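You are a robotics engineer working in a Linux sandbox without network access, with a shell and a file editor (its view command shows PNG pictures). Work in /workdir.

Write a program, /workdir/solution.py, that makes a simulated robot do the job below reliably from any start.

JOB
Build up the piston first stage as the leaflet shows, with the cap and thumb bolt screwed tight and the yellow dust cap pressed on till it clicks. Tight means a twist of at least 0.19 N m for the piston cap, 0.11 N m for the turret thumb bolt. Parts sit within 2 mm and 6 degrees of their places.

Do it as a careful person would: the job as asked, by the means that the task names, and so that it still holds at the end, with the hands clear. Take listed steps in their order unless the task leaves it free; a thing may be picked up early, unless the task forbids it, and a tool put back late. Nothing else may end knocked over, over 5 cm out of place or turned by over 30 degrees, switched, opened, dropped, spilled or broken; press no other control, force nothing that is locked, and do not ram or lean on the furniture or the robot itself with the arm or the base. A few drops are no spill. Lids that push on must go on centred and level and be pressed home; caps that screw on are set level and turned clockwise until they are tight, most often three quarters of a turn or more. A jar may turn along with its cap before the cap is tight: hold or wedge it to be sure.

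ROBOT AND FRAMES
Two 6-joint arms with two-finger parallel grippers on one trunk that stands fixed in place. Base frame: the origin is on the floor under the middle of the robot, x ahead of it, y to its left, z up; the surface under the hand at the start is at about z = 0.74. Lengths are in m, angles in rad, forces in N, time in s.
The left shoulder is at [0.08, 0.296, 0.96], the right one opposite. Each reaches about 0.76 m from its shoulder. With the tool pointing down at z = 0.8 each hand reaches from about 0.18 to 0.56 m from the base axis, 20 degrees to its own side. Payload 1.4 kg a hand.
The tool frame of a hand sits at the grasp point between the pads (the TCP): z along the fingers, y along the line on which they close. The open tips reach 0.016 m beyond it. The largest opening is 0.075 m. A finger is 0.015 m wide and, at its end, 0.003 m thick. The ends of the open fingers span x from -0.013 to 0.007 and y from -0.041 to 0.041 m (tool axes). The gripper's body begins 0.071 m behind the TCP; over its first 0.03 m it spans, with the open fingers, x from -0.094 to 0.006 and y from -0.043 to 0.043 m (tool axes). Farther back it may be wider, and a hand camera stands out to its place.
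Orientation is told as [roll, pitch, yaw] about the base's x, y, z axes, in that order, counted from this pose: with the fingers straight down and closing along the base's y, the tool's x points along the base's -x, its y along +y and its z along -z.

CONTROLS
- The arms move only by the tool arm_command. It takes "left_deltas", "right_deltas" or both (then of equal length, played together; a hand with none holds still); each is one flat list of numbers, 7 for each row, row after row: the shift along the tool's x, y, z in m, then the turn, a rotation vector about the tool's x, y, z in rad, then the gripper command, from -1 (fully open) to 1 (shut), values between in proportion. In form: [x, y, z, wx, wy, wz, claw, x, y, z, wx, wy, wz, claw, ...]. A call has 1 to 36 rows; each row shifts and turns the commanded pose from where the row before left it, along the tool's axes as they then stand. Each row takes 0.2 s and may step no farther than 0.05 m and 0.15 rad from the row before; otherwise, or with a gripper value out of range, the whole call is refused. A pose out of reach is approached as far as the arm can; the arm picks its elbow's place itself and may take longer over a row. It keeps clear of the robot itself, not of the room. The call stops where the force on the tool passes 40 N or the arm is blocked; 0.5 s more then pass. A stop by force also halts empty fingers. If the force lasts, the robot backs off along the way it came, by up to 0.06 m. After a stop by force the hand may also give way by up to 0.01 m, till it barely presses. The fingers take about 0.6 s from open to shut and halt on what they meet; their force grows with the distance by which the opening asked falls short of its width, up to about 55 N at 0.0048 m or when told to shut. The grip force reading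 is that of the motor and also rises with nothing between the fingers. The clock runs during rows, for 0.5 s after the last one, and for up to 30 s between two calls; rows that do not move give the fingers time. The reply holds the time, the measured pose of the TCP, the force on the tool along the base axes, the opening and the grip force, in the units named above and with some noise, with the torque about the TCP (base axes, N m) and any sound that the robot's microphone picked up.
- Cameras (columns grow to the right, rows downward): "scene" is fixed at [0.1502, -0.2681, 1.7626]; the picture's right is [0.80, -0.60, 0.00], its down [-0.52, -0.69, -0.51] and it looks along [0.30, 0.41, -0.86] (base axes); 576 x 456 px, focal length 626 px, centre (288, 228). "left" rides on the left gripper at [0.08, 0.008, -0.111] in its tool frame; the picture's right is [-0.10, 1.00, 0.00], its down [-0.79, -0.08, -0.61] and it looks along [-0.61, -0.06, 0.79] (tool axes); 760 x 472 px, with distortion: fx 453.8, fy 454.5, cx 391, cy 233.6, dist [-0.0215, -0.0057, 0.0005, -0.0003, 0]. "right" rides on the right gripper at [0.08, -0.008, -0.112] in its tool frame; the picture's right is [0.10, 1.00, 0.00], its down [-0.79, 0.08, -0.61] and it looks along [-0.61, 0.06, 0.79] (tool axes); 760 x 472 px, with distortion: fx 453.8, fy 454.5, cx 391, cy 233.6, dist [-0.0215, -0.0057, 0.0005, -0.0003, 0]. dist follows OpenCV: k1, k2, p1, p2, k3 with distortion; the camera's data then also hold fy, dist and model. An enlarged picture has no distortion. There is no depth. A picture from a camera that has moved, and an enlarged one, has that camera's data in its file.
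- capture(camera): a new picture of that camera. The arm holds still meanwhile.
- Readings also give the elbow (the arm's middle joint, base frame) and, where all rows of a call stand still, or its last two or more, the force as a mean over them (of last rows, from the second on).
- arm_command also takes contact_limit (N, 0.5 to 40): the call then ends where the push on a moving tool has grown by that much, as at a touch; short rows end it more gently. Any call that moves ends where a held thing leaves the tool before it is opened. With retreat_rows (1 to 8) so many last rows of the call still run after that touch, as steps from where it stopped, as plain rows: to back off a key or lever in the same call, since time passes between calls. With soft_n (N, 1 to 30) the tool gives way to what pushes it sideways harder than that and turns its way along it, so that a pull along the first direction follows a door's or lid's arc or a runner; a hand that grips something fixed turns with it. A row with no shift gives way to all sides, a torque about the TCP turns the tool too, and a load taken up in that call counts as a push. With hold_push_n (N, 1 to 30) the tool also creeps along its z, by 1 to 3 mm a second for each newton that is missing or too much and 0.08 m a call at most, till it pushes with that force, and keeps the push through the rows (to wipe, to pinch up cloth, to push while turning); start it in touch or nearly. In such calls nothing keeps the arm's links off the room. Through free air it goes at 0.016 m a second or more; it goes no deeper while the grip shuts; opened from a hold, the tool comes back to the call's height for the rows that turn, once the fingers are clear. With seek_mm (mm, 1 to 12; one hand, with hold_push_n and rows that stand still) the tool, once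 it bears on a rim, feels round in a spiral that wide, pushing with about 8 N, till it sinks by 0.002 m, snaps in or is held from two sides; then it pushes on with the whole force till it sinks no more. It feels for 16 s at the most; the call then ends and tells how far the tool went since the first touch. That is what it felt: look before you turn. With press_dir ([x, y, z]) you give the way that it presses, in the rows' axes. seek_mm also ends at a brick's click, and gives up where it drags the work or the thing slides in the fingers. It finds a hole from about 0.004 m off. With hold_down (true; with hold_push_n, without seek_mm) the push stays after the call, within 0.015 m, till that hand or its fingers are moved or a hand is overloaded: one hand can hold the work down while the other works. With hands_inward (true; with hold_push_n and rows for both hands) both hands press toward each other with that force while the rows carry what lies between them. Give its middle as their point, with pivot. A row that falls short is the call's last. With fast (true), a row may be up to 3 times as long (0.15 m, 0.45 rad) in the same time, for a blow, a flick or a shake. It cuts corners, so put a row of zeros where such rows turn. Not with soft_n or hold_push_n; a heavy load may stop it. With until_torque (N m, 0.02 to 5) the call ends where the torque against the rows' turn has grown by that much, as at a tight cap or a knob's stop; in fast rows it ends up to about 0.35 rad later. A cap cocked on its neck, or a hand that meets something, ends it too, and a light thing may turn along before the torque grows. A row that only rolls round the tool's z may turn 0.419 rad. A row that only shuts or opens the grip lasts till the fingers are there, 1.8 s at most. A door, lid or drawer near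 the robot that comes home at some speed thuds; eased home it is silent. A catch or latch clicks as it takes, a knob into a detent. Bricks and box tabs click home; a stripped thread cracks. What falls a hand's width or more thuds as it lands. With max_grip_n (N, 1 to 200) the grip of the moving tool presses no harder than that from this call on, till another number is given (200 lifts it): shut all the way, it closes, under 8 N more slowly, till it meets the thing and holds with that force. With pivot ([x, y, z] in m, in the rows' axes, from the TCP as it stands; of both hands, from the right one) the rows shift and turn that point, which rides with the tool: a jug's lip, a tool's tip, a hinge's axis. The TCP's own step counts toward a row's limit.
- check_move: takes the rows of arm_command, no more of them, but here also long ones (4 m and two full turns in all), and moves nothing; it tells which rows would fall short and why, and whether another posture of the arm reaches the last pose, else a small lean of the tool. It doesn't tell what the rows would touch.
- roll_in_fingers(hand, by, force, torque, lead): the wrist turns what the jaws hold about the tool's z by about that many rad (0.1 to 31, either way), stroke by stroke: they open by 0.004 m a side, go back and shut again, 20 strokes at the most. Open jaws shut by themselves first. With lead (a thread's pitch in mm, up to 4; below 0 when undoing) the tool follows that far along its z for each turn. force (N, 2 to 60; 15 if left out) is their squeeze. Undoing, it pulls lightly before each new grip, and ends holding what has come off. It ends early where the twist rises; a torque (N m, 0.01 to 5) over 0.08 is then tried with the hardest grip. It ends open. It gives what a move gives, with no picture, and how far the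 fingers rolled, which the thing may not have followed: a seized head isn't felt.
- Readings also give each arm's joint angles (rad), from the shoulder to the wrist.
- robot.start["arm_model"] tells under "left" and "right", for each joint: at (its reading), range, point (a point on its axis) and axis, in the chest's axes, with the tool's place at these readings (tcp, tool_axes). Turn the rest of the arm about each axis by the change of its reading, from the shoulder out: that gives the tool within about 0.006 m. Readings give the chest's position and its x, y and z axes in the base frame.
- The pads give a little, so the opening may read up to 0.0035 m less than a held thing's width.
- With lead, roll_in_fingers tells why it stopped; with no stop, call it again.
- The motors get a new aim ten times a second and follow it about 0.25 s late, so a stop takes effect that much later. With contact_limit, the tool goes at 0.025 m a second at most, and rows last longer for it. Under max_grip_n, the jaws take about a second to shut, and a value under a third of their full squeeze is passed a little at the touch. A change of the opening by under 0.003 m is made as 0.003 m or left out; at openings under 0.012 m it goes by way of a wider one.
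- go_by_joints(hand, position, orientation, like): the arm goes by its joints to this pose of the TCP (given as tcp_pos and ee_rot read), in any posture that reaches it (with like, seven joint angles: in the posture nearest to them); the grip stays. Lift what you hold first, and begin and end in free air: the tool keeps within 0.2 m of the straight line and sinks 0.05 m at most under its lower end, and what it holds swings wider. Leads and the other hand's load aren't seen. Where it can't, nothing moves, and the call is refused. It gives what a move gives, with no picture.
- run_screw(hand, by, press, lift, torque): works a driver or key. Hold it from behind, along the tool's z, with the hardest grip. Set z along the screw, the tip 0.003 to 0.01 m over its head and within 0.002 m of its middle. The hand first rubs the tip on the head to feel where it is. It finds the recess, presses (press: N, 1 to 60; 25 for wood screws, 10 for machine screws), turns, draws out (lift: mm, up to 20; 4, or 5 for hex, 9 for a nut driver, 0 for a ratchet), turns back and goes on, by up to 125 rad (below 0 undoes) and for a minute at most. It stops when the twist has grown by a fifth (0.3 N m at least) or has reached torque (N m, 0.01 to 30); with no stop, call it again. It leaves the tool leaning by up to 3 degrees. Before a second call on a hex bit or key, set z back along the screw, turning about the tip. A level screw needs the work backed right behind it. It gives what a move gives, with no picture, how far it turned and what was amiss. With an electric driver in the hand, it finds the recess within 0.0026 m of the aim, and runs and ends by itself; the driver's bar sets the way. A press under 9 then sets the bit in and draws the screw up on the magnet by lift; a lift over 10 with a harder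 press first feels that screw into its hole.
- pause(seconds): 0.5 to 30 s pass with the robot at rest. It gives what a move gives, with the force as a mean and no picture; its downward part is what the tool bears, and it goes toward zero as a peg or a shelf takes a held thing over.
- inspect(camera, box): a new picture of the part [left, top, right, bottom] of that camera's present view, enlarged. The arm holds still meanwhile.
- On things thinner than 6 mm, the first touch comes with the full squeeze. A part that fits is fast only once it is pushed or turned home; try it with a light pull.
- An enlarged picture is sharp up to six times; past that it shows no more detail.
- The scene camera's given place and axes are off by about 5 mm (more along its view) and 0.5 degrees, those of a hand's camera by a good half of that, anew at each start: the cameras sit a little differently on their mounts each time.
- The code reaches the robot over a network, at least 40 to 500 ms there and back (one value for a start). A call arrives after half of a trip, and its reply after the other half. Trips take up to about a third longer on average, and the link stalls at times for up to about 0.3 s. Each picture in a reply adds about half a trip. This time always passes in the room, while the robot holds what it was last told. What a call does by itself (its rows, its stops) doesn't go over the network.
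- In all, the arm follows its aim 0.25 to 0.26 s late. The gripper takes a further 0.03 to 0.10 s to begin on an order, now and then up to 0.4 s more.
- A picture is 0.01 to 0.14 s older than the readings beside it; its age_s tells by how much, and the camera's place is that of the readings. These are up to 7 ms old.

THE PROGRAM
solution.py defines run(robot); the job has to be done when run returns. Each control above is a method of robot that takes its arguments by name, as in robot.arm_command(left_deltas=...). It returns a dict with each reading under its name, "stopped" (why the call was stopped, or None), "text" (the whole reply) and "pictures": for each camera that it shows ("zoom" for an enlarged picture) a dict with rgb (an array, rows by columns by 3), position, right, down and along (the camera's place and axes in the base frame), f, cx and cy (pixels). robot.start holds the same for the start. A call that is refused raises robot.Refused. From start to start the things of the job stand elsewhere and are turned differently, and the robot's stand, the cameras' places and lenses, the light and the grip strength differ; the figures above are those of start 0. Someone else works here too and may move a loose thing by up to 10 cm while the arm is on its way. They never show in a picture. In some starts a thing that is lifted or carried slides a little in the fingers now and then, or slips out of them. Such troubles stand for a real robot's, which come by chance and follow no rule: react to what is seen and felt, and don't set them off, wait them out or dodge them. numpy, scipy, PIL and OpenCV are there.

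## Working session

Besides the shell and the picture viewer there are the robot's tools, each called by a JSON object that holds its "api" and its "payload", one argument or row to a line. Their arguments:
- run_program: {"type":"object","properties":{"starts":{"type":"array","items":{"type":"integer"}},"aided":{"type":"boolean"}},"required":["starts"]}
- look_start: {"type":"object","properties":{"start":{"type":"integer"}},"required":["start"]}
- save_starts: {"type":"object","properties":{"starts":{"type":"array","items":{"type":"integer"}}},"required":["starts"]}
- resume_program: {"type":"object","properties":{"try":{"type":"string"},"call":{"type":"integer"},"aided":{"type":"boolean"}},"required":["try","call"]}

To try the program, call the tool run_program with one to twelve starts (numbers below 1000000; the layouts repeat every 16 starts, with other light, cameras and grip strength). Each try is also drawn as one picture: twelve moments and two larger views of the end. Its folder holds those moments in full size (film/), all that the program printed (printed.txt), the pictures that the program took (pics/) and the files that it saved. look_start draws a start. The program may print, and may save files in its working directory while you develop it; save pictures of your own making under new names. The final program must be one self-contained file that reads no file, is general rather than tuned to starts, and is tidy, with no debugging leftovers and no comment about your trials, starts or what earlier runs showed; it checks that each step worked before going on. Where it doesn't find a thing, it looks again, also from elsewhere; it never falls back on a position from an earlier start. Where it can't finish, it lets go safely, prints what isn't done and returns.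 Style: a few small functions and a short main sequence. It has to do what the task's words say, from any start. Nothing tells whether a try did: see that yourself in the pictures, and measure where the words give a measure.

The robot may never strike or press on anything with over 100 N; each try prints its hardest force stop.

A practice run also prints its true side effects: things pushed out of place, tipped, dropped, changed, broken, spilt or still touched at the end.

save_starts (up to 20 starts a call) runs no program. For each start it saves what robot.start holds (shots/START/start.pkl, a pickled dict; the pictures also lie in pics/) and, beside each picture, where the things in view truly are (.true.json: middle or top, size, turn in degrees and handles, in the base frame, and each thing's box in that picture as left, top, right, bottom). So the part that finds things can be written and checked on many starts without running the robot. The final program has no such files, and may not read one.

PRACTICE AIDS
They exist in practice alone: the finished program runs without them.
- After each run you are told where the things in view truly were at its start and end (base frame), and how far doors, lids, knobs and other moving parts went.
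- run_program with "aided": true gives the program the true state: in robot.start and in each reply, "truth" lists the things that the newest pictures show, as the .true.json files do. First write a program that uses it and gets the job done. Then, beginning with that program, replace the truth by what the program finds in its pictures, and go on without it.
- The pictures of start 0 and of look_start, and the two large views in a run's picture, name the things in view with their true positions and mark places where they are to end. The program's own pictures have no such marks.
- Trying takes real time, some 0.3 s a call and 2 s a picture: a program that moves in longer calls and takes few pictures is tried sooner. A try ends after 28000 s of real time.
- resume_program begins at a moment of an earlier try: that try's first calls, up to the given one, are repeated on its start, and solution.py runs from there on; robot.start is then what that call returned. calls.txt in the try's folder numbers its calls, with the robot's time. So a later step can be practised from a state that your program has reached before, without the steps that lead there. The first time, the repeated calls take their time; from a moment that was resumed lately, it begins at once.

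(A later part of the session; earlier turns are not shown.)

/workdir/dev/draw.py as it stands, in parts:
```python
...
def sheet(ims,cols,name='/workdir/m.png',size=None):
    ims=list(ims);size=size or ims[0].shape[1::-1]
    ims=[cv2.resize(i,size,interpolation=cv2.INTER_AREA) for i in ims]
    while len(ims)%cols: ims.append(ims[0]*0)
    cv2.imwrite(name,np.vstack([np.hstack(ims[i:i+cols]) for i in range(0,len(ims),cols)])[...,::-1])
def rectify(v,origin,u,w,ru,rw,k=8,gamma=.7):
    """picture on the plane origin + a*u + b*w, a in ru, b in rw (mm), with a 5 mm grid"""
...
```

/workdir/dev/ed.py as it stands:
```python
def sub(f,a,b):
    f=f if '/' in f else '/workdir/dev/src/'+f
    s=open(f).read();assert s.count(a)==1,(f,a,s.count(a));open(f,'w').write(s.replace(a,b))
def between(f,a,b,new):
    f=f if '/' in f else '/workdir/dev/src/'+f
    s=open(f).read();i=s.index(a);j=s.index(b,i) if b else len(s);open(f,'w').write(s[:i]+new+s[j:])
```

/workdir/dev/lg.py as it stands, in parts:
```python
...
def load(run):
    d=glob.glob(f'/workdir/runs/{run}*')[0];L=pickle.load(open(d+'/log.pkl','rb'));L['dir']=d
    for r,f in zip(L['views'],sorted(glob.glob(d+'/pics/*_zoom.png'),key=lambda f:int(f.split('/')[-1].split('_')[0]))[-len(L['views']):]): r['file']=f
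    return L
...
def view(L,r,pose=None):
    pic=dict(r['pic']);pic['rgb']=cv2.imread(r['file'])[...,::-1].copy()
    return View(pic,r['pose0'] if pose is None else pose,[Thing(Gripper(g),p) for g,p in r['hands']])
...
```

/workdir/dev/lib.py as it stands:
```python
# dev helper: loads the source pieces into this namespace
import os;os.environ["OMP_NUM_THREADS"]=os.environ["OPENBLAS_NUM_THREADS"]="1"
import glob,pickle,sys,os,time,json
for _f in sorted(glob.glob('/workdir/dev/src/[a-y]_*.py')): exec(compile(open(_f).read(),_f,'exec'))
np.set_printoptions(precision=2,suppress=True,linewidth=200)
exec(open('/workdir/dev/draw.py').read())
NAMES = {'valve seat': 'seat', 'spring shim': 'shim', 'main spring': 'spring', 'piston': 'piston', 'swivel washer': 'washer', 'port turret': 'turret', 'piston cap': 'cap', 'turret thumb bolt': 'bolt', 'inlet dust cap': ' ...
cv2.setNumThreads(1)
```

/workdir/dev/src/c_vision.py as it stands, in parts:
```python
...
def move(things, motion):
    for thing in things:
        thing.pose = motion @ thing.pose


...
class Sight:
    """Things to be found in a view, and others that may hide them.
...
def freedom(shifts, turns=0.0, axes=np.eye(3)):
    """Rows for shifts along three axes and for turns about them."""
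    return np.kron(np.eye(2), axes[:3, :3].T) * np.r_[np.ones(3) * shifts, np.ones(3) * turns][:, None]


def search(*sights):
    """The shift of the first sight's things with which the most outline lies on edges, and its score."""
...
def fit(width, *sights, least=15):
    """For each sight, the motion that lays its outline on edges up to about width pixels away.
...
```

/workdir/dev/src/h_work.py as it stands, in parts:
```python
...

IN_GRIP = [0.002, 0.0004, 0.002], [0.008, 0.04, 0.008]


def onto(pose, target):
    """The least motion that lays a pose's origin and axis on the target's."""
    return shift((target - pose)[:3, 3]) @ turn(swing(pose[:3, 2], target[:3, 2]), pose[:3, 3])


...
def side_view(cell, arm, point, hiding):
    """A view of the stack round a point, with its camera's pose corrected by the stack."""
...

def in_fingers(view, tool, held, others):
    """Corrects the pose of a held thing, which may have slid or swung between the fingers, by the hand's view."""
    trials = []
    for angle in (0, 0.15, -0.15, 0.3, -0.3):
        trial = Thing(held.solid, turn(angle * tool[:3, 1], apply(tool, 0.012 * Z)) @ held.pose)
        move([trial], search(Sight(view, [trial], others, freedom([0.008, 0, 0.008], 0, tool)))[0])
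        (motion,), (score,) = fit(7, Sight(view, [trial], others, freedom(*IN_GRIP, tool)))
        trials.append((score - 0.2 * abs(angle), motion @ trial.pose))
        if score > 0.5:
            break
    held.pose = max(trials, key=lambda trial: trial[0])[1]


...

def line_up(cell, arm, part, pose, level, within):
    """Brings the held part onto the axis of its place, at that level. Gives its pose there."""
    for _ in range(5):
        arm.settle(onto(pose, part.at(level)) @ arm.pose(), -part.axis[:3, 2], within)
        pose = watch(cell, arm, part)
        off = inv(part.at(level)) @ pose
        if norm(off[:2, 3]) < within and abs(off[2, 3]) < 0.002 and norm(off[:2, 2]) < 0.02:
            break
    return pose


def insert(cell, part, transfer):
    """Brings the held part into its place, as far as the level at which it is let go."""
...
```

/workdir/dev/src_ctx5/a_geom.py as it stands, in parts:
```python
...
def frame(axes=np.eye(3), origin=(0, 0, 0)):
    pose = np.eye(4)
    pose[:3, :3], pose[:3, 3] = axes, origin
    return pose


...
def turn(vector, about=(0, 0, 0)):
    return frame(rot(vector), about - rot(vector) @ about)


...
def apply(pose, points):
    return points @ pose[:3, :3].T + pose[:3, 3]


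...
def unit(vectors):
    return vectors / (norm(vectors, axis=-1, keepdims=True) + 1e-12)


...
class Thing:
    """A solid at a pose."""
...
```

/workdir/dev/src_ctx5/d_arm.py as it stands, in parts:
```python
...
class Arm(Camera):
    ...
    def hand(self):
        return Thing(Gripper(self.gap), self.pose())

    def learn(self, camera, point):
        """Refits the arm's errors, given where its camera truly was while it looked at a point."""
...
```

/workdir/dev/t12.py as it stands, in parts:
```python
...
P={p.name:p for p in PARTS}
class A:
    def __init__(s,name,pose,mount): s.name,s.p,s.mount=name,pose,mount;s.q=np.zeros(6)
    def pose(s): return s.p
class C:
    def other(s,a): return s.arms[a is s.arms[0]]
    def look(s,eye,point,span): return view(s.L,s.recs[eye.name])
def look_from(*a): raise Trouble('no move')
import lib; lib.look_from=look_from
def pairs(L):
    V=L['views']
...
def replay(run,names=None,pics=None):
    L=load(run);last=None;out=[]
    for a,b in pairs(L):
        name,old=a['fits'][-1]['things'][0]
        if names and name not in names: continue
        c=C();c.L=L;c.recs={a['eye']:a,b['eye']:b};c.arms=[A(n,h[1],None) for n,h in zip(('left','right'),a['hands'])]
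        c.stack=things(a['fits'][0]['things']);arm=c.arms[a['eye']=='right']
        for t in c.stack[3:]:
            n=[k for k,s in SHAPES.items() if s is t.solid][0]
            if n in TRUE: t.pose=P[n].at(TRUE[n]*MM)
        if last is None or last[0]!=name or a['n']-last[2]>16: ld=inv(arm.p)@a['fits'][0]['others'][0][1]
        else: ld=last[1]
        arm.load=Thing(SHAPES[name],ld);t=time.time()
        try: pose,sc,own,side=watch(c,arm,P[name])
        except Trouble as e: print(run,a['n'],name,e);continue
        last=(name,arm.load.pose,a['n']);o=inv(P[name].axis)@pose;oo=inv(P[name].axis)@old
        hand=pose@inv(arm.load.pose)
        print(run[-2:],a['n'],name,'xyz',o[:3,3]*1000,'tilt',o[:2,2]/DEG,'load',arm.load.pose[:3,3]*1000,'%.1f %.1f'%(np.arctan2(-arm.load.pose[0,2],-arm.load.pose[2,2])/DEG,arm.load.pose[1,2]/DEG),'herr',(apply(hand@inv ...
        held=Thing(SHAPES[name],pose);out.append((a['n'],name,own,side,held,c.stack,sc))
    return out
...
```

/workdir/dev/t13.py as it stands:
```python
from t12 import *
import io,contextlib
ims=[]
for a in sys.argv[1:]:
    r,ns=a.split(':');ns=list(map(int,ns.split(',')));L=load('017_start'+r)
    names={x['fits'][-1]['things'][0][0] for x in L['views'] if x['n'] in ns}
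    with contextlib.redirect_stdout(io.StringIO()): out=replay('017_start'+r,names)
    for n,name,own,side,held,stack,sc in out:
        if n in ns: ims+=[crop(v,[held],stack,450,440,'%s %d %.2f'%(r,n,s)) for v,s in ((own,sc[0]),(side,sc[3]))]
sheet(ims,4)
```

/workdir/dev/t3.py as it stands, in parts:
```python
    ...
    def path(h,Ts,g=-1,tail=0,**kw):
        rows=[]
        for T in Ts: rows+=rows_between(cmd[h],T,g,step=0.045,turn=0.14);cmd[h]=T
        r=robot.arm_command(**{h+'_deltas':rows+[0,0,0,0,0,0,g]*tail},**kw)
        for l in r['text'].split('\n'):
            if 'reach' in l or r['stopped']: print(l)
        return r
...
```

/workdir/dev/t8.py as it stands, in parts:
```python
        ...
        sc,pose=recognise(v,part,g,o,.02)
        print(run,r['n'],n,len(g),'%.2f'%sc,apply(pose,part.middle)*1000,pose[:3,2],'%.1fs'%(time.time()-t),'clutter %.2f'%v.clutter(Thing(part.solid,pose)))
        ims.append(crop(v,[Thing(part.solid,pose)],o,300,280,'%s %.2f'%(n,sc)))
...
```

View /workdir/m.png

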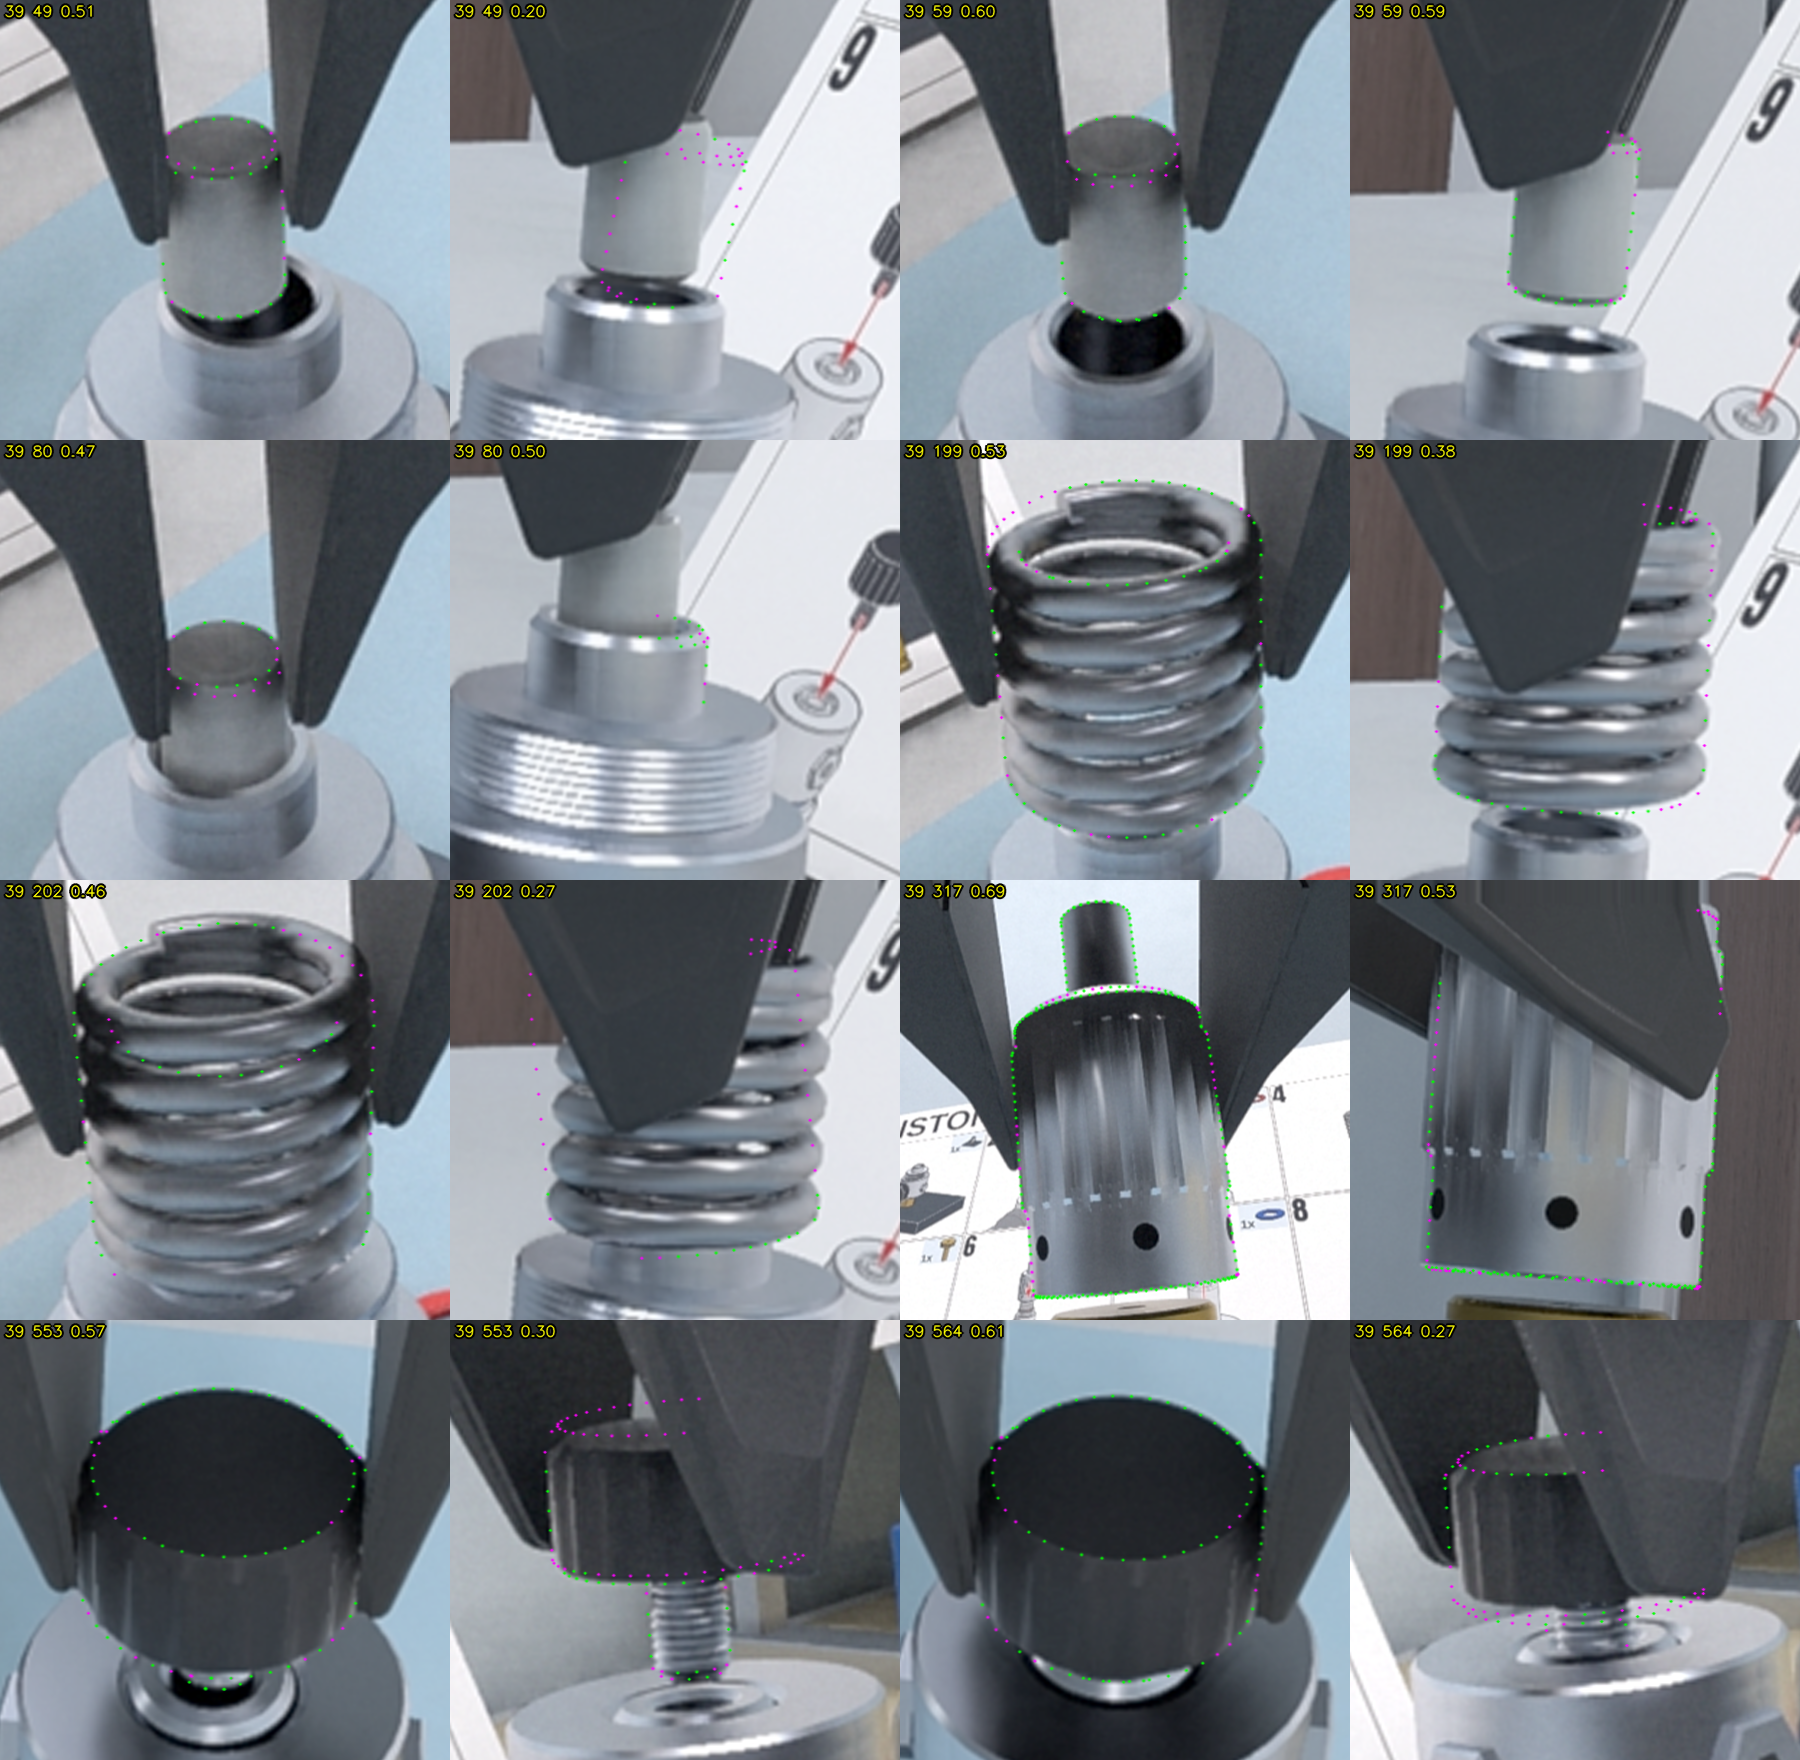

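```bash
cd /workdir; python3 - <<'E'
import sys; sys.path.insert(0,'dev')
from ed import *
between('h_work.py','def in_fingers','def line_up','''def fit_held(own, side, held, stack, tool, width):
    """Fits a held thing and both cameras to both views. Gives a score, the thing's pose in the hand's old place,
    and the motion of the hand."""
    of_load, of_hand, of_side = (np.kron(axis[:, None], rows) for axis, rows in zip((X, Y, Z), (
        freedom([0.001, 0.0003, 0.001], [0.005, 0.02, 0.005], tool), freedom(0.002, 0.005), freedom(0.001, 0.003))))
    motions, scores = fit(width, Sight(own, [held], stack, of_load), Sight(own, stack, [held], -of_hand),
                          Sight(side, [held], stack, of_load + of_hand - of_side), Sight(side, stack, [held], -of_side))
    return (scores[0] + scores[2]) / 2, motions[0] @ held.pose, inv(motions[1])


def watch(cell, arm, part, first=False):
    """The true pose of the part in this arm's hand, where it may have slid or swung, from both hands' views."""
    held = Thing(part.solid, arm.pose() @ arm.load.pose)
    point = apply(held.pose, -0.015 * Z)
    side, own = side_view(cell, cell.other(arm), point, [held]), cell.look(arm, point, 0.14)
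    side.hands, hand = own.hands, own.hands[cell.arms.index(arm)]
    if first:
        motion, _ = search(Sight(own, cell.stack, [held], freedom([0.005, 0.005, 0], 0, own.pose)))
        move([hand, own, held], inv(motion))
        move([hand, own, held], inv(fit(8, Sight(own, cell.stack, [held], freedom(0.002, 0.005)))[0][0]))
    best = fit_held(own, side, held, cell.stack, hand.pose, 4)
    for angle in (0, 0.12, -0.12, 0.25, -0.25):
        if best[0] > 0.42 and (angle or not first):
            break
        trial = Thing(part.solid, hand.pose @ turn(angle * Y, 0.012 * Z) @ arm.load.pose)
        slides = freedom([0.007, 0.0015, 0.007], 0, hand.pose)
        move([trial], search(*(Sight(view, [trial], cell.stack, slides) for view in (own, side)))[0])
        other = fit_held(own, side, trial, cell.stack, hand.pose, 6)
        best = other if other[0] > best[0] + 0.02 + 0.2 * abs(angle) else best
    score, pose, motion = best
    arm.load.pose = inv(hand.pose) @ pose
    arm.learn(motion @ own.pose, pose[:3, 3])
    move([hand, own], motion)
    return motion @ pose, score, own, side


''')
between('h_work.py','IN_GRIP =','def onto(','')
sub('/workdir/dev/t12.py',"    def pose(s): return s.p","    def pose(s): return s.fix@s.p\n    def learn(s,cam,pt): s.fix=cam@inv(s.cam0)")
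sub('/workdir/dev/t12.py',"def look(s,eye,point,span): return view(s.L,s.recs[eye.name])","""def look(s,eye,point,span):
        v=view(s.L,s.recs[eye.name]);eye.cam0=v.pose;v.pose=eye.fix@v.pose
        for a,h in zip(s.arms,v.hands): h.pose=a.pose()
        return v""")
sub('/workdir/dev/t12.py',"s.q=np.zeros(6)","s.q=np.zeros(6);s.fix=frame()")
between('/workdir/dev/t12.py',"        if last is None","        arm.load=","""        first=last is None or last[0]!=name or a['n']-last[2]>16
        if first: ld=inv(arm.p)@a['fits'][0]['others'][0][1]
        else: ld=last[1];arm.fix=last[3]
""")
sub('/workdir/dev/t12.py',"watch(c,arm,P[name])","watch(c,arm,P[name],first)")
sub('/workdir/dev/t12.py',"last=(name,arm.load.pose,a['n'])","last=(name,arm.load.pose,a['n'],arm.fix)")
sub('/workdir/dev/t12.py',"np.array(sc)","'%.2f'%sc")
sub('/workdir/dev/t13.py',"((own,sc[0]),(side,sc[3]))","((own,sc),(side,sc))")
E
cd dev; python3 t12.py 39 | cut -c1-170
```

```text
39 39 seat xyz [  3.88  -5.44 101.81] tilt [-0.34  0.46] load [ 3.87 -0.01 27.41] 22.5 -0.0 herr [0.76 0.22 0.76] sc 0.58 old [-0.01 -0.66 -0.18] 0.8s
39 49 seat xyz [ 1.53  2.11 87.42] tilt [0.35 0.14] load [ 3.91 -0.   27.32] 22.4 0.0 herr [1.66 1.47 0.19] sc 0.57 old [-0.17 -0.1   0.25] 0.5s
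39 52 seat xyz [ 0.14  0.09 89.1 ] tilt [-0.64 -1.12] load [ 4.13 -0.01 27.22] 22.4 -0.0 herr [1.92 1.07 0.73] sc 0.53 old [-0.17  0.34  0.02] 0.5s
39 59 seat xyz [ 0.08 -0.74 90.42] tilt [0.18 0.87] load [ 3.96 -0.01 27.32] 22.6 -0.0 herr [1.93 1.08 0.66] sc 0.61 old [-0.02  0.    0.34] 0.5s
39 68 seat xyz [-0.73  0.73 88.06] tilt [-0.45  1.17] load [ 3.83 -0.   27.34] 22.5 -0.0 herr [1.9  1.12 0.74] sc 0.56 old [ 0.18 -0.04  0.29] 0.5s
39 77 seat xyz [-0.24  0.32 89.73] tilt [-0.06 -0.7 ] load [ 4.55 -0.06 28.06] 22.3 -0.0 herr [1.99 1.   0.57] sc 0.48 old [-0.15  0.06  0.1 ] 0.5s
39 80 seat xyz [-0.5   0.24 80.24] tilt [-0.12 -0.69] load [ 4.3  -0.07 28.43] 22.3 -0.0 herr [1.96 0.98 0.59] sc 0.46 old [ 0.14 -0.44  0.28] 0.5s
39 83 seat xyz [-0.2  -0.11 79.22] tilt [-0.16 -0.66] load [ 4.24 -0.1  28.54] 22.2 -0.0 herr [2.13 0.72 1.26] sc 0.41 old [-0.33 -0.22 -0.34] 1.5s
39 101 shim xyz [  0.01  -2.33 106.45] tilt [-0.38  0.12] load [ 3.29 -0.01 10.38] 22.7 0.0 herr [0.82 0.14 0.62] sc 0.52 old [ 0.27 -0.23 -0.1 ] 0.9s
39 110 shim xyz [ 1.79  0.71 91.81] tilt [-0.03  0.32] load [ 3.17 -0.07 10.63] 22.7 0.0 herr [2.18 0.8  1.31] sc 0.52 old [-0.14  0.03 -0.12] 0.5s
39 119 shim xyz [-0.56  0.91 85.66] tilt [-0.59  0.1 ] load [ 3.11 -0.09 10.55] 22.0 0.1 herr [1.91 1.17 0.78] sc 0.50 old [-0.2  -0.48 -0.08] 0.5s
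39 128 shim xyz [ 1.48 -0.61 90.72] tilt [-0.13 -0.34] load [ 3.1  -0.08 10.65] 21.8 0.1 herr [2.18 0.82 1.38] sc 0.53 old [-0.18 -0.23 -0.32] 0.5s
39 137 shim xyz [-0.77 -0.06 89.92] tilt [-0.85  0.46] load [ 3.07 -0.07 10.66] 21.0 0.1 herr [1.98 1.1  0.66] sc 0.51 old [-0.   -0.03  0.3 ] 0.5s
39 140 shim xyz [-0.91 -0.39 88.34] tilt [ 0.16 -0.41] load [ 3.06 -0.07 10.64] 20.8 0.2 herr [1.38 0.66 0.68] sc 0.52 old [ 0.01 -0.11  0.45] 0.5s
39 145 shim xyz [ 2.19 -2.86 84.57] tilt [ 10.18 -10.48] load [ 3.16 -0.2   9.9 ] 36.1 0.0 herr [2.12 0.81 1.32] sc 0.46 old [ 2.19 -2.85 -3.69] 1.3s
39 148 shim xyz [ 1.97 -2.96 84.45] tilt [  9.99 -10.53] load [ 3.26 -0.24  9.8 ] 36.2 -0.1 herr [2.1  0.76 1.25] sc 0.47 old [ 3.58 -4.85 -5.36] 0.5s
39 168 spring xyz [  3.76  -6.15 109.17] tilt [-0.24  0.3 ] load [ 8.07  0.07 25.51] 30.2 0.0 herr [0.73 0.25 0.75] sc 0.48 old [ 0.18 -0.65 -0.7 ] 1.0s
39 173 spring xyz [ 0.74  1.08 89.44] tilt [ 0.31 -2.2 ] load [ 7.95  0.03 25.79] 30.3 -0.0 herr [1.33 0.56 0.68] sc 0.45 old [-0.51 -0.49  0.04] 0.6s
39 181 spring xyz [ 1.45  1.4  90.97] tilt [ 0.04 -2.45] load [ 8.06  0.03 25.38] 30.2 -0.1 herr [1.84 1.03 0.72] sc 0.44 old [-0.46  0.08 -0.88] 0.6s
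39 186 spring xyz [ 1.03  0.01 89.15] tilt [-1.18 -0.91] load [ 7.9   0.06 25.34] 30.3 -0.1 herr [1.83 1.   0.67] sc 0.41 old [-0.01  0.05  0.15] 1.9s
39 195 spring xyz [ 0.26 -0.64 88.22] tilt [0.49 0.6 ] load [ 8.63  0.05 26.33] 29.8 -0.1 herr [1.35 0.5  0.5 ] sc 0.43 old [ 0.31  0.62 -0.09] 0.6s
39 199 spring xyz [ 0.17 -0.11 89.26] tilt [0.29 0.24] load [ 8.42  0.03 26.61] 29.6 -0.1 herr [1.94 0.91 0.48] sc 0.48 old [ 0.21 -0.03  0.05] 0.6s
39 202 spring xyz [-0.38 -0.03 81.98] tilt [0.33 0.2 ] load [ 8.22  0.03 26.77] 29.4 -0.1 herr [1.87 1.01 0.6 ] sc 0.43 old [-0.19  0.07  0.37] 0.6s
39 205 spring xyz [-0.23 -0.24 78.53] tilt [0.3  0.18] load [ 8.16 -0.05 26.93] 29.2 -0.1 herr [1.86 0.98 0.58] sc 0.45 old [-0.61  0.11 -0.95] 0.5s
39 225 piston xyz [ -0.71  -1.02 103.64] tilt [ 0.08 -0.1 ] load [21.99  0.2  44.51] 29.9 -0.4 herr [ 0.29 -0.32 -0.07] sc 0.60 old [ 0.13  0.95 -0.73] 1.0s
39 234 piston xyz [-0.29  0.47 90.16] tilt [0.09 0.77] load [22.11  0.33 44.21] 30.1 -0.6 herr [1.3  0.62 0.52] sc 0.63 old [ 0.22  0.66 -0.22] 0.6s
39 244 piston xyz [-0.73  0.88 84.77] tilt [0.89 0.39] load [22.16  0.41 44.16] 30.2 -0.7 herr [1.61 1.36 0.11] sc 0.64 old [-0.01  0.13  0.26] 0.6s
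39 250 piston xyz [ 0.44 -0.17 89.81] tilt [0.34 0.21] load [22.16  0.49 44.11] 30.2 -0.8 herr [1.72 1.23 0.82] sc 0.63 old [-0.23  0.08 -0.44] 0.6s
39 254 piston xyz [ 0.02 -0.07 80.82] tilt [0.29 0.07] load [22.2   0.52 44.11] 30.2 -0.9 herr [1.59 1.3  0.11] sc 0.64 old [ 0.02 -0.    0.36] 0.6s
39 257 piston xyz [-0.08 -0.24 73.55] tilt [0.19 0.16] load [22.24  0.56 44.  ] 30.2 -0.9 herr [1.51 1.42 0.23] sc 0.69 old [-0.11 -0.17  0.03] 0.6s
39 279 cap xyz [ -6.42  -3.12 129.67] tilt [ 0.83 -0.1 ] load [33.68 -0.27 17.65] 66.8 0.2 herr [ 0.28 -0.17  0.23] sc 0.59 old [ 0.03 -0.12  0.  ] 1.1s
39 288 cap xyz [ -0.17   0.63 122.68] tilt [ 0.39 -0.16] load [33.73 -0.33 17.6 ] 66.7 0.3 herr [-0.   -0.31  1.35] sc 0.64 old [ 1.12  0.1  -0.01] 0.7s
39 298 cap xyz [ -1.13  -1.82 120.64] tilt [0.29 0.06] load [33.65 -0.38 17.63] 66.8 0.3 herr [ 0.53 -0.37  0.49] sc 0.56 old [ 0.94  0.08 -0.91] 0.7s
39 303 cap xyz [ -1.78  -0.06 123.02] tilt [1.77 0.26] load [33.74 -0.39 17.58] 66.7 0.3 herr [ 0.16 -0.49  0.86] sc 0.63 old [ 0.75  0.14 -0.08] 0.7s
39 308 cap xyz [ -1.09  -0.18 121.53] tilt [-0.09  0.02] load [33.85 -0.36 17.43] 66.9 0.3 herr [-0.51 -0.51  1.37] sc 0.62 old [ 1.68  0.27 -0.21] 0.6s
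39 317 cap xyz [ -1.54  -1.29 123.1 ] tilt [-0.35  0.09] load [33.71 -0.36 17.62] 66.8 0.3 herr [ 0.24 -0.66  0.88] sc 0.47 old [ 1.8  -0.65 -1.51] 0.6s
39 322 cap xyz [ -2.34  -0.55 113.93] tilt [-0.86  0.03] load [33.94 -0.37 17.51] 66.6 0.3 herr [-0.41 -0.77  1.13] sc 0.69 old [ 1.4   0.17 -0.29] 0.6s
39 325 cap xyz [-0.71 -1.8  77.95] tilt [-0.36 -0.51] load [33.65 -0.4  17.56] 66.9 0.3 herr [ 0.17 -1.19  1.49] sc 0.56 old [ 0.52  0.1  -0.01] 0.5s
39 446 washer xyz [ -0.02   1.21 175.78] tilt [-0.1  -0.14] load [ 1.55  0.01 11.15] 15.2 0.1 herr [ 1.18 -0.4   0.26] sc 0.56 old [-0.04 -0.16 -0.09] 0.8s
39 453 washer xyz [ -2.32   2.42 151.78] tilt [-0.01 -0.81] load [ 1.35  0.1  11.42] 15.2 0.2 herr [-0.82  1.25  0.42] sc 0.54 old [ 0.15  0.18 -0.04] 0.4s
39 458 washer xyz [  0.27  -0.25 153.7 ] tilt [-0.18 -0.55] load [ 1.32  0.08 11.48] 15.2 0.2 herr [-0.64  1.45  0.66] sc 0.56 old [ 0.17  0.08 -0.05] 0.5s
39 461 washer xyz [ -0.01  -0.33 143.55] tilt [ 0.12 -0.44] load [ 1.28  0.1  11.63] 15.4 0.3 herr [-0.34  0.4   0.35] sc 0.53 old [ 0.17  0.05 -0.05] 0.5s
39 467 washer xyz [  0.37  -0.15 130.43] tilt [ 0.05 -0.41] load [ 1.46  0.02 11.42] 15.4 0.3 herr [-0.07  0.88  0.97] sc 0.52 old [ 0.02 -0.07  0.02] 0.5s
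39 485 turret xyz [  3.59   4.21 163.53] tilt [-0.11 -0.23] load [ 4.53 -0.09 22.77] 14.9 -0.0 herr [ 1.25  1.66 -1.54] sc 0.52 old [0.23 0.2  0.44] 1.1s
39 493 turret xyz [ -1.38   1.39 154.64] tilt [-0.25 -0.7 ] load [ 4.21 -0.12 22.79] 14.0 -0.1 herr [ 0.21  2.72 -1.4 ] sc 0.50 old [0.32 0.19 0.39] 0.6s
39 497 turret xyz [ -0.32  -0.15 151.97] tilt [0.41 0.05] load [ 4.04 -0.11 22.92] 13.8 -0.1 herr [-0.07  2.46 -1.47] sc 0.48 old [0.28 0.2  0.4 ] 0.6s
39 501 turret xyz [ -0.26  -0.72 145.36] tilt [ 0.31 -0.08] load [ 4.12 -0.12 22.88] 13.8 -0.1 herr [-0.03  2.2  -1.27] sc 0.51 old [0.36 0.05 0.25] 0.6s
39 506 turret xyz [ -0.16  -0.57 128.27] tilt [-0.33 -0.54] load [ 4.03 -0.1  22.93] 13.8 -0.0 herr [ 0.43  2.4  -1.19] sc 0.46 old [ 0.33 -0.2   0.18] 0.6s
39 525 bolt xyz [  2.35   3.37 175.39] tilt [-1.3  -1.19] load [ 5.85  0.06 26.93] 14.7 -0.0 herr [ 0.22 -0.08  0.08] sc 0.40 old [-2.11  1.18  1.32] 2.3s
39 533 bolt xyz [  0.76   0.69 153.26] tilt [-3.15  2.64] load [ 5.95  0.08 26.83] 14.6 -0.0 herr [-1.11  1.64  1.49] sc 0.42 old [-1.42 -0.83  0.17] 0.7s
39 539 bolt xyz [  1.47  -0.3  152.68] tilt [-2.08 -2.58] load [ 5.87  0.11 26.96] 14.6 -0.0 herr [-0.62  0.74  1.71] sc 0.42 old [-0.68 -0.02 -0.89] 2.3s
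39 547 bolt xyz [ -0.43   0.36 152.32] tilt [-1.11 -1.26] load [ 5.86  0.13 26.99] 14.7 -0.1 herr [-1.02  1.49  1.43] sc 0.40 old [-0.78  0.24 -0.62] 2.3s
39 553 bolt xyz [  0.43  -0.72 152.73] tilt [-1.24 -0.61] load [ 5.92  0.15 26.95] 14.7 -0.1 herr [-1.    1.51  1.33] sc 0.41 old [-0.95 -0.06 -0.43] 2.3s
39 560 bolt xyz [  1.44   0.64 153.72] tilt [-1.76 -1.16] load [ 5.94  0.17 26.98] 14.8 -0.1 herr [-1.12  1.75  1.6 ] sc 0.41 old [-0.99  0.17 -0.41] 2.3s
39 564 bolt xyz [  0.45   0.56 145.15] tilt [-1.64 -0.59] load [ 5.75  0.12 27.37] 15.4 -0.1 herr [-1.02  1.44  2.04] sc 0.44 old [-1.64 -0.74 -0.52] 0.7s
39 567 bolt xyz [  0.49   0.57 145.17] tilt [-1.66 -0.55] load [ 5.75  0.12 27.49] 15.6 -0.2 herr [-1.02  1.36  2.15] sc 0.41 old [-1.53 -0.63 -0.63] 2.3s
```

```bash
cd /workdir/dev; cat ba2.py | head -30; python3 - <<'E'
import pickle
L=pickle.load(open('/workdir/runs/017_start39/log.pkl','rb'))
for k,t in L['truth0'].items(): print(k,{a:b for a,b in t.items() if a in('size','centre','tilt','foot_top_z')})
E
```

```text
# bundle adjustment of sections. data: list of (view, group of things, others); the group moves rigidly per view
import sys;sys.path.insert(0,'/workdir/dev')
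from lg import *
def rebuild(s,c): Turned.__init__(s,*[(max(r,0)/MM if r0>0 else 0,z/MM,w) for (r,z),(r0,_),w in zip(c,s.corners,s.weights)])
def adjust(data,width,fixed=(),prior=.3,slack=[.004]*3+[.02]*3,freeze=()):
    solids=[]
    for v,g,o in data:
        for t in g:
            if t.solid not in solids: solids.append(t.solid)
    off={};N=1
    for s in solids: off[s]=N;N+=2*len(s.corners) if isinstance(s,Turned) else 3
    H=np.eye(N)/(prior*MM)**2;b=np.zeros(N);stats={};scores=[]
    for n,k,a in fixed:
        if SHAPES[n] in off: i=off[SHAPES[n]]+2*k+a;H[i,i]*=1e8
    if PLATE.solid in off: i=off[PLATE.solid]+1;H[i,i]*=1e8
    for s in solids:
        if s in freeze:
            for i in range(off[s],off[s]+(2*len(s.corners) if isinstance(s,Turned) else 3)): H[i,i]*=1e8
    for v,g,o in data:
        m,sc=fit([v],g,o,slack,max(width,2.5));scores.append(sc)
        v.pose=inv(m)@v.pose
        for t in o+v.hands:
            if not any(t is x for x in BODY): t.pose=inv(m)@t.pose
        JP,JS,EE,WW=[],[],[],[]
        for t in g:
            rows=v.outline([t],[x for x in g if x is not t]+o)
            if len(rows)<3: continue
            P=rows[:,:3];uv,n=v.normals(P,rows[:,3:6]);e,l=v.nearest_edges(uv,n,width)
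            S=np.stack([((v.pixels(P+1e-5*a)-uv)*n).sum(1)*1e5 for a in(X,Y,Z)],1)
            Js=np.zeros((len(P),N));loc=apply(inv(t.pose),P);Sl=S@t.pose[:3,:3];s=t.solid;I=np.arange(len(P))
valve seat {'centre': [0.487, 0.225, 0.748], 'size': [0.012, 0.012, 0.016], 'tilt': 0, 'foot_top_z': [0.74, 0.756]}
spring shim {'centre': [0.335, 0.11, 0.761], 'size': [0.029, 0.029, 0.003], 'tilt': 0, 'foot_top_z': [0.76, 0.763]}
main spring {'centre': [0.524, 0.07, 0.765], 'size': [0.028, 0.028, 0.028], 'tilt': 0, 'foot_top_z': [0.751, 0.779]}
piston {'centre': [0.53, 0.183, 0.773], 'size': [0.033, 0.033, 0.045], 'tilt': 0, 'foot_top_z': [0.751, 0.796]}
swivel washer {'centre': [0.33, -0.205, 0.761], 'size': [0.034, 0.034, 0.003], 'tilt': 0, 'foot_top_z': [0.76, 0.763]}
port turret {'centre': [0.343, -0.117, 0.762], 'size': [0.038, 0.038, 0.022], 'tilt': 0, 'foot_top_z': [0.751, 0.773]}
piston cap {'centre': [0.329, -0.002, 0.772], 'size': [0.043, 0.043, 0.082], 'tilt': 90, 'foot_top_z': [0.751, 0.794]}
turret thumb bolt {'centre': [0.379, -0.303, 0.763], 'size': [0.026, 0.026, 0.025], 'tilt': 0, 'foot_top_z': [0.751, 0.776]}
inlet dust cap {'centre': [0.527, -0.004, 0.761], 'size': [0.029, 0.029, 0.02], 'tilt': 0, 'foot_top_z': [0.751, 0.771]}
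first stage body {'centre': [0.43, -0.08, 0.794], 'size': [0.13, 0.1, 0.086], 'tilt': 0, 'foot_top_z': [0.751, 0.837]}
first stage job board {'centre': [0.405, -0.08, 0.755], 'size': [0.56, 0.28, 0.031], 'tilt': 0, 'foot_top_z': [0.74, 0.771]}
```

```bash
cd /workdir/dev; cat > t14.py <<'E'
from t12 import *
L=load('017_start39');V=L['views']
print([(r['n'],r['eye'][0]) for r in V if r['n']>560])
ims=[]
for n in (554,565,568):
    r=[x for x in V if x['n']==n][0];v=view(L,r,r['fits'][-1]['cam']);d=unit(v.pose[:3,3]*[1,1,0]);u=np.cross(Z,d)
    ims.append(rectify(v,(0,0,0),u,Z,(-30,30),(90,185),10));print(n,v.pose[:3,3])
sheet(ims,3)
E
python3 t14.py
```

```text
[(561, 'l'), (564, 'r'), (565, 'l'), (567, 'r'), (568, 'l'), (570, 'r'), (573, 'r'), (577, 'r'), (586, 'r'), (594, 'r'), (602, 'r'), (610, 'r'), (618, 'r'), (626, 'r'), (634, 'r'), (642, 'r'), (650, 'r'), (658, 'r'), (666, 'r'), (674, 'r'), (682, 'r'), (690, 'r'), (698, 'r'), (706, 'r'), (714, 'r'), (722, 'r'), (730, 'r'), (738, 'r'), (743, 'l'), (748, 'l'), (756, 's'), (759, 'r'), (761, 'r')]
554 [-0.23  0.24  0.22]
565 [-0.23  0.23  0.23]
568 [-0.23  0.24  0.22]
```

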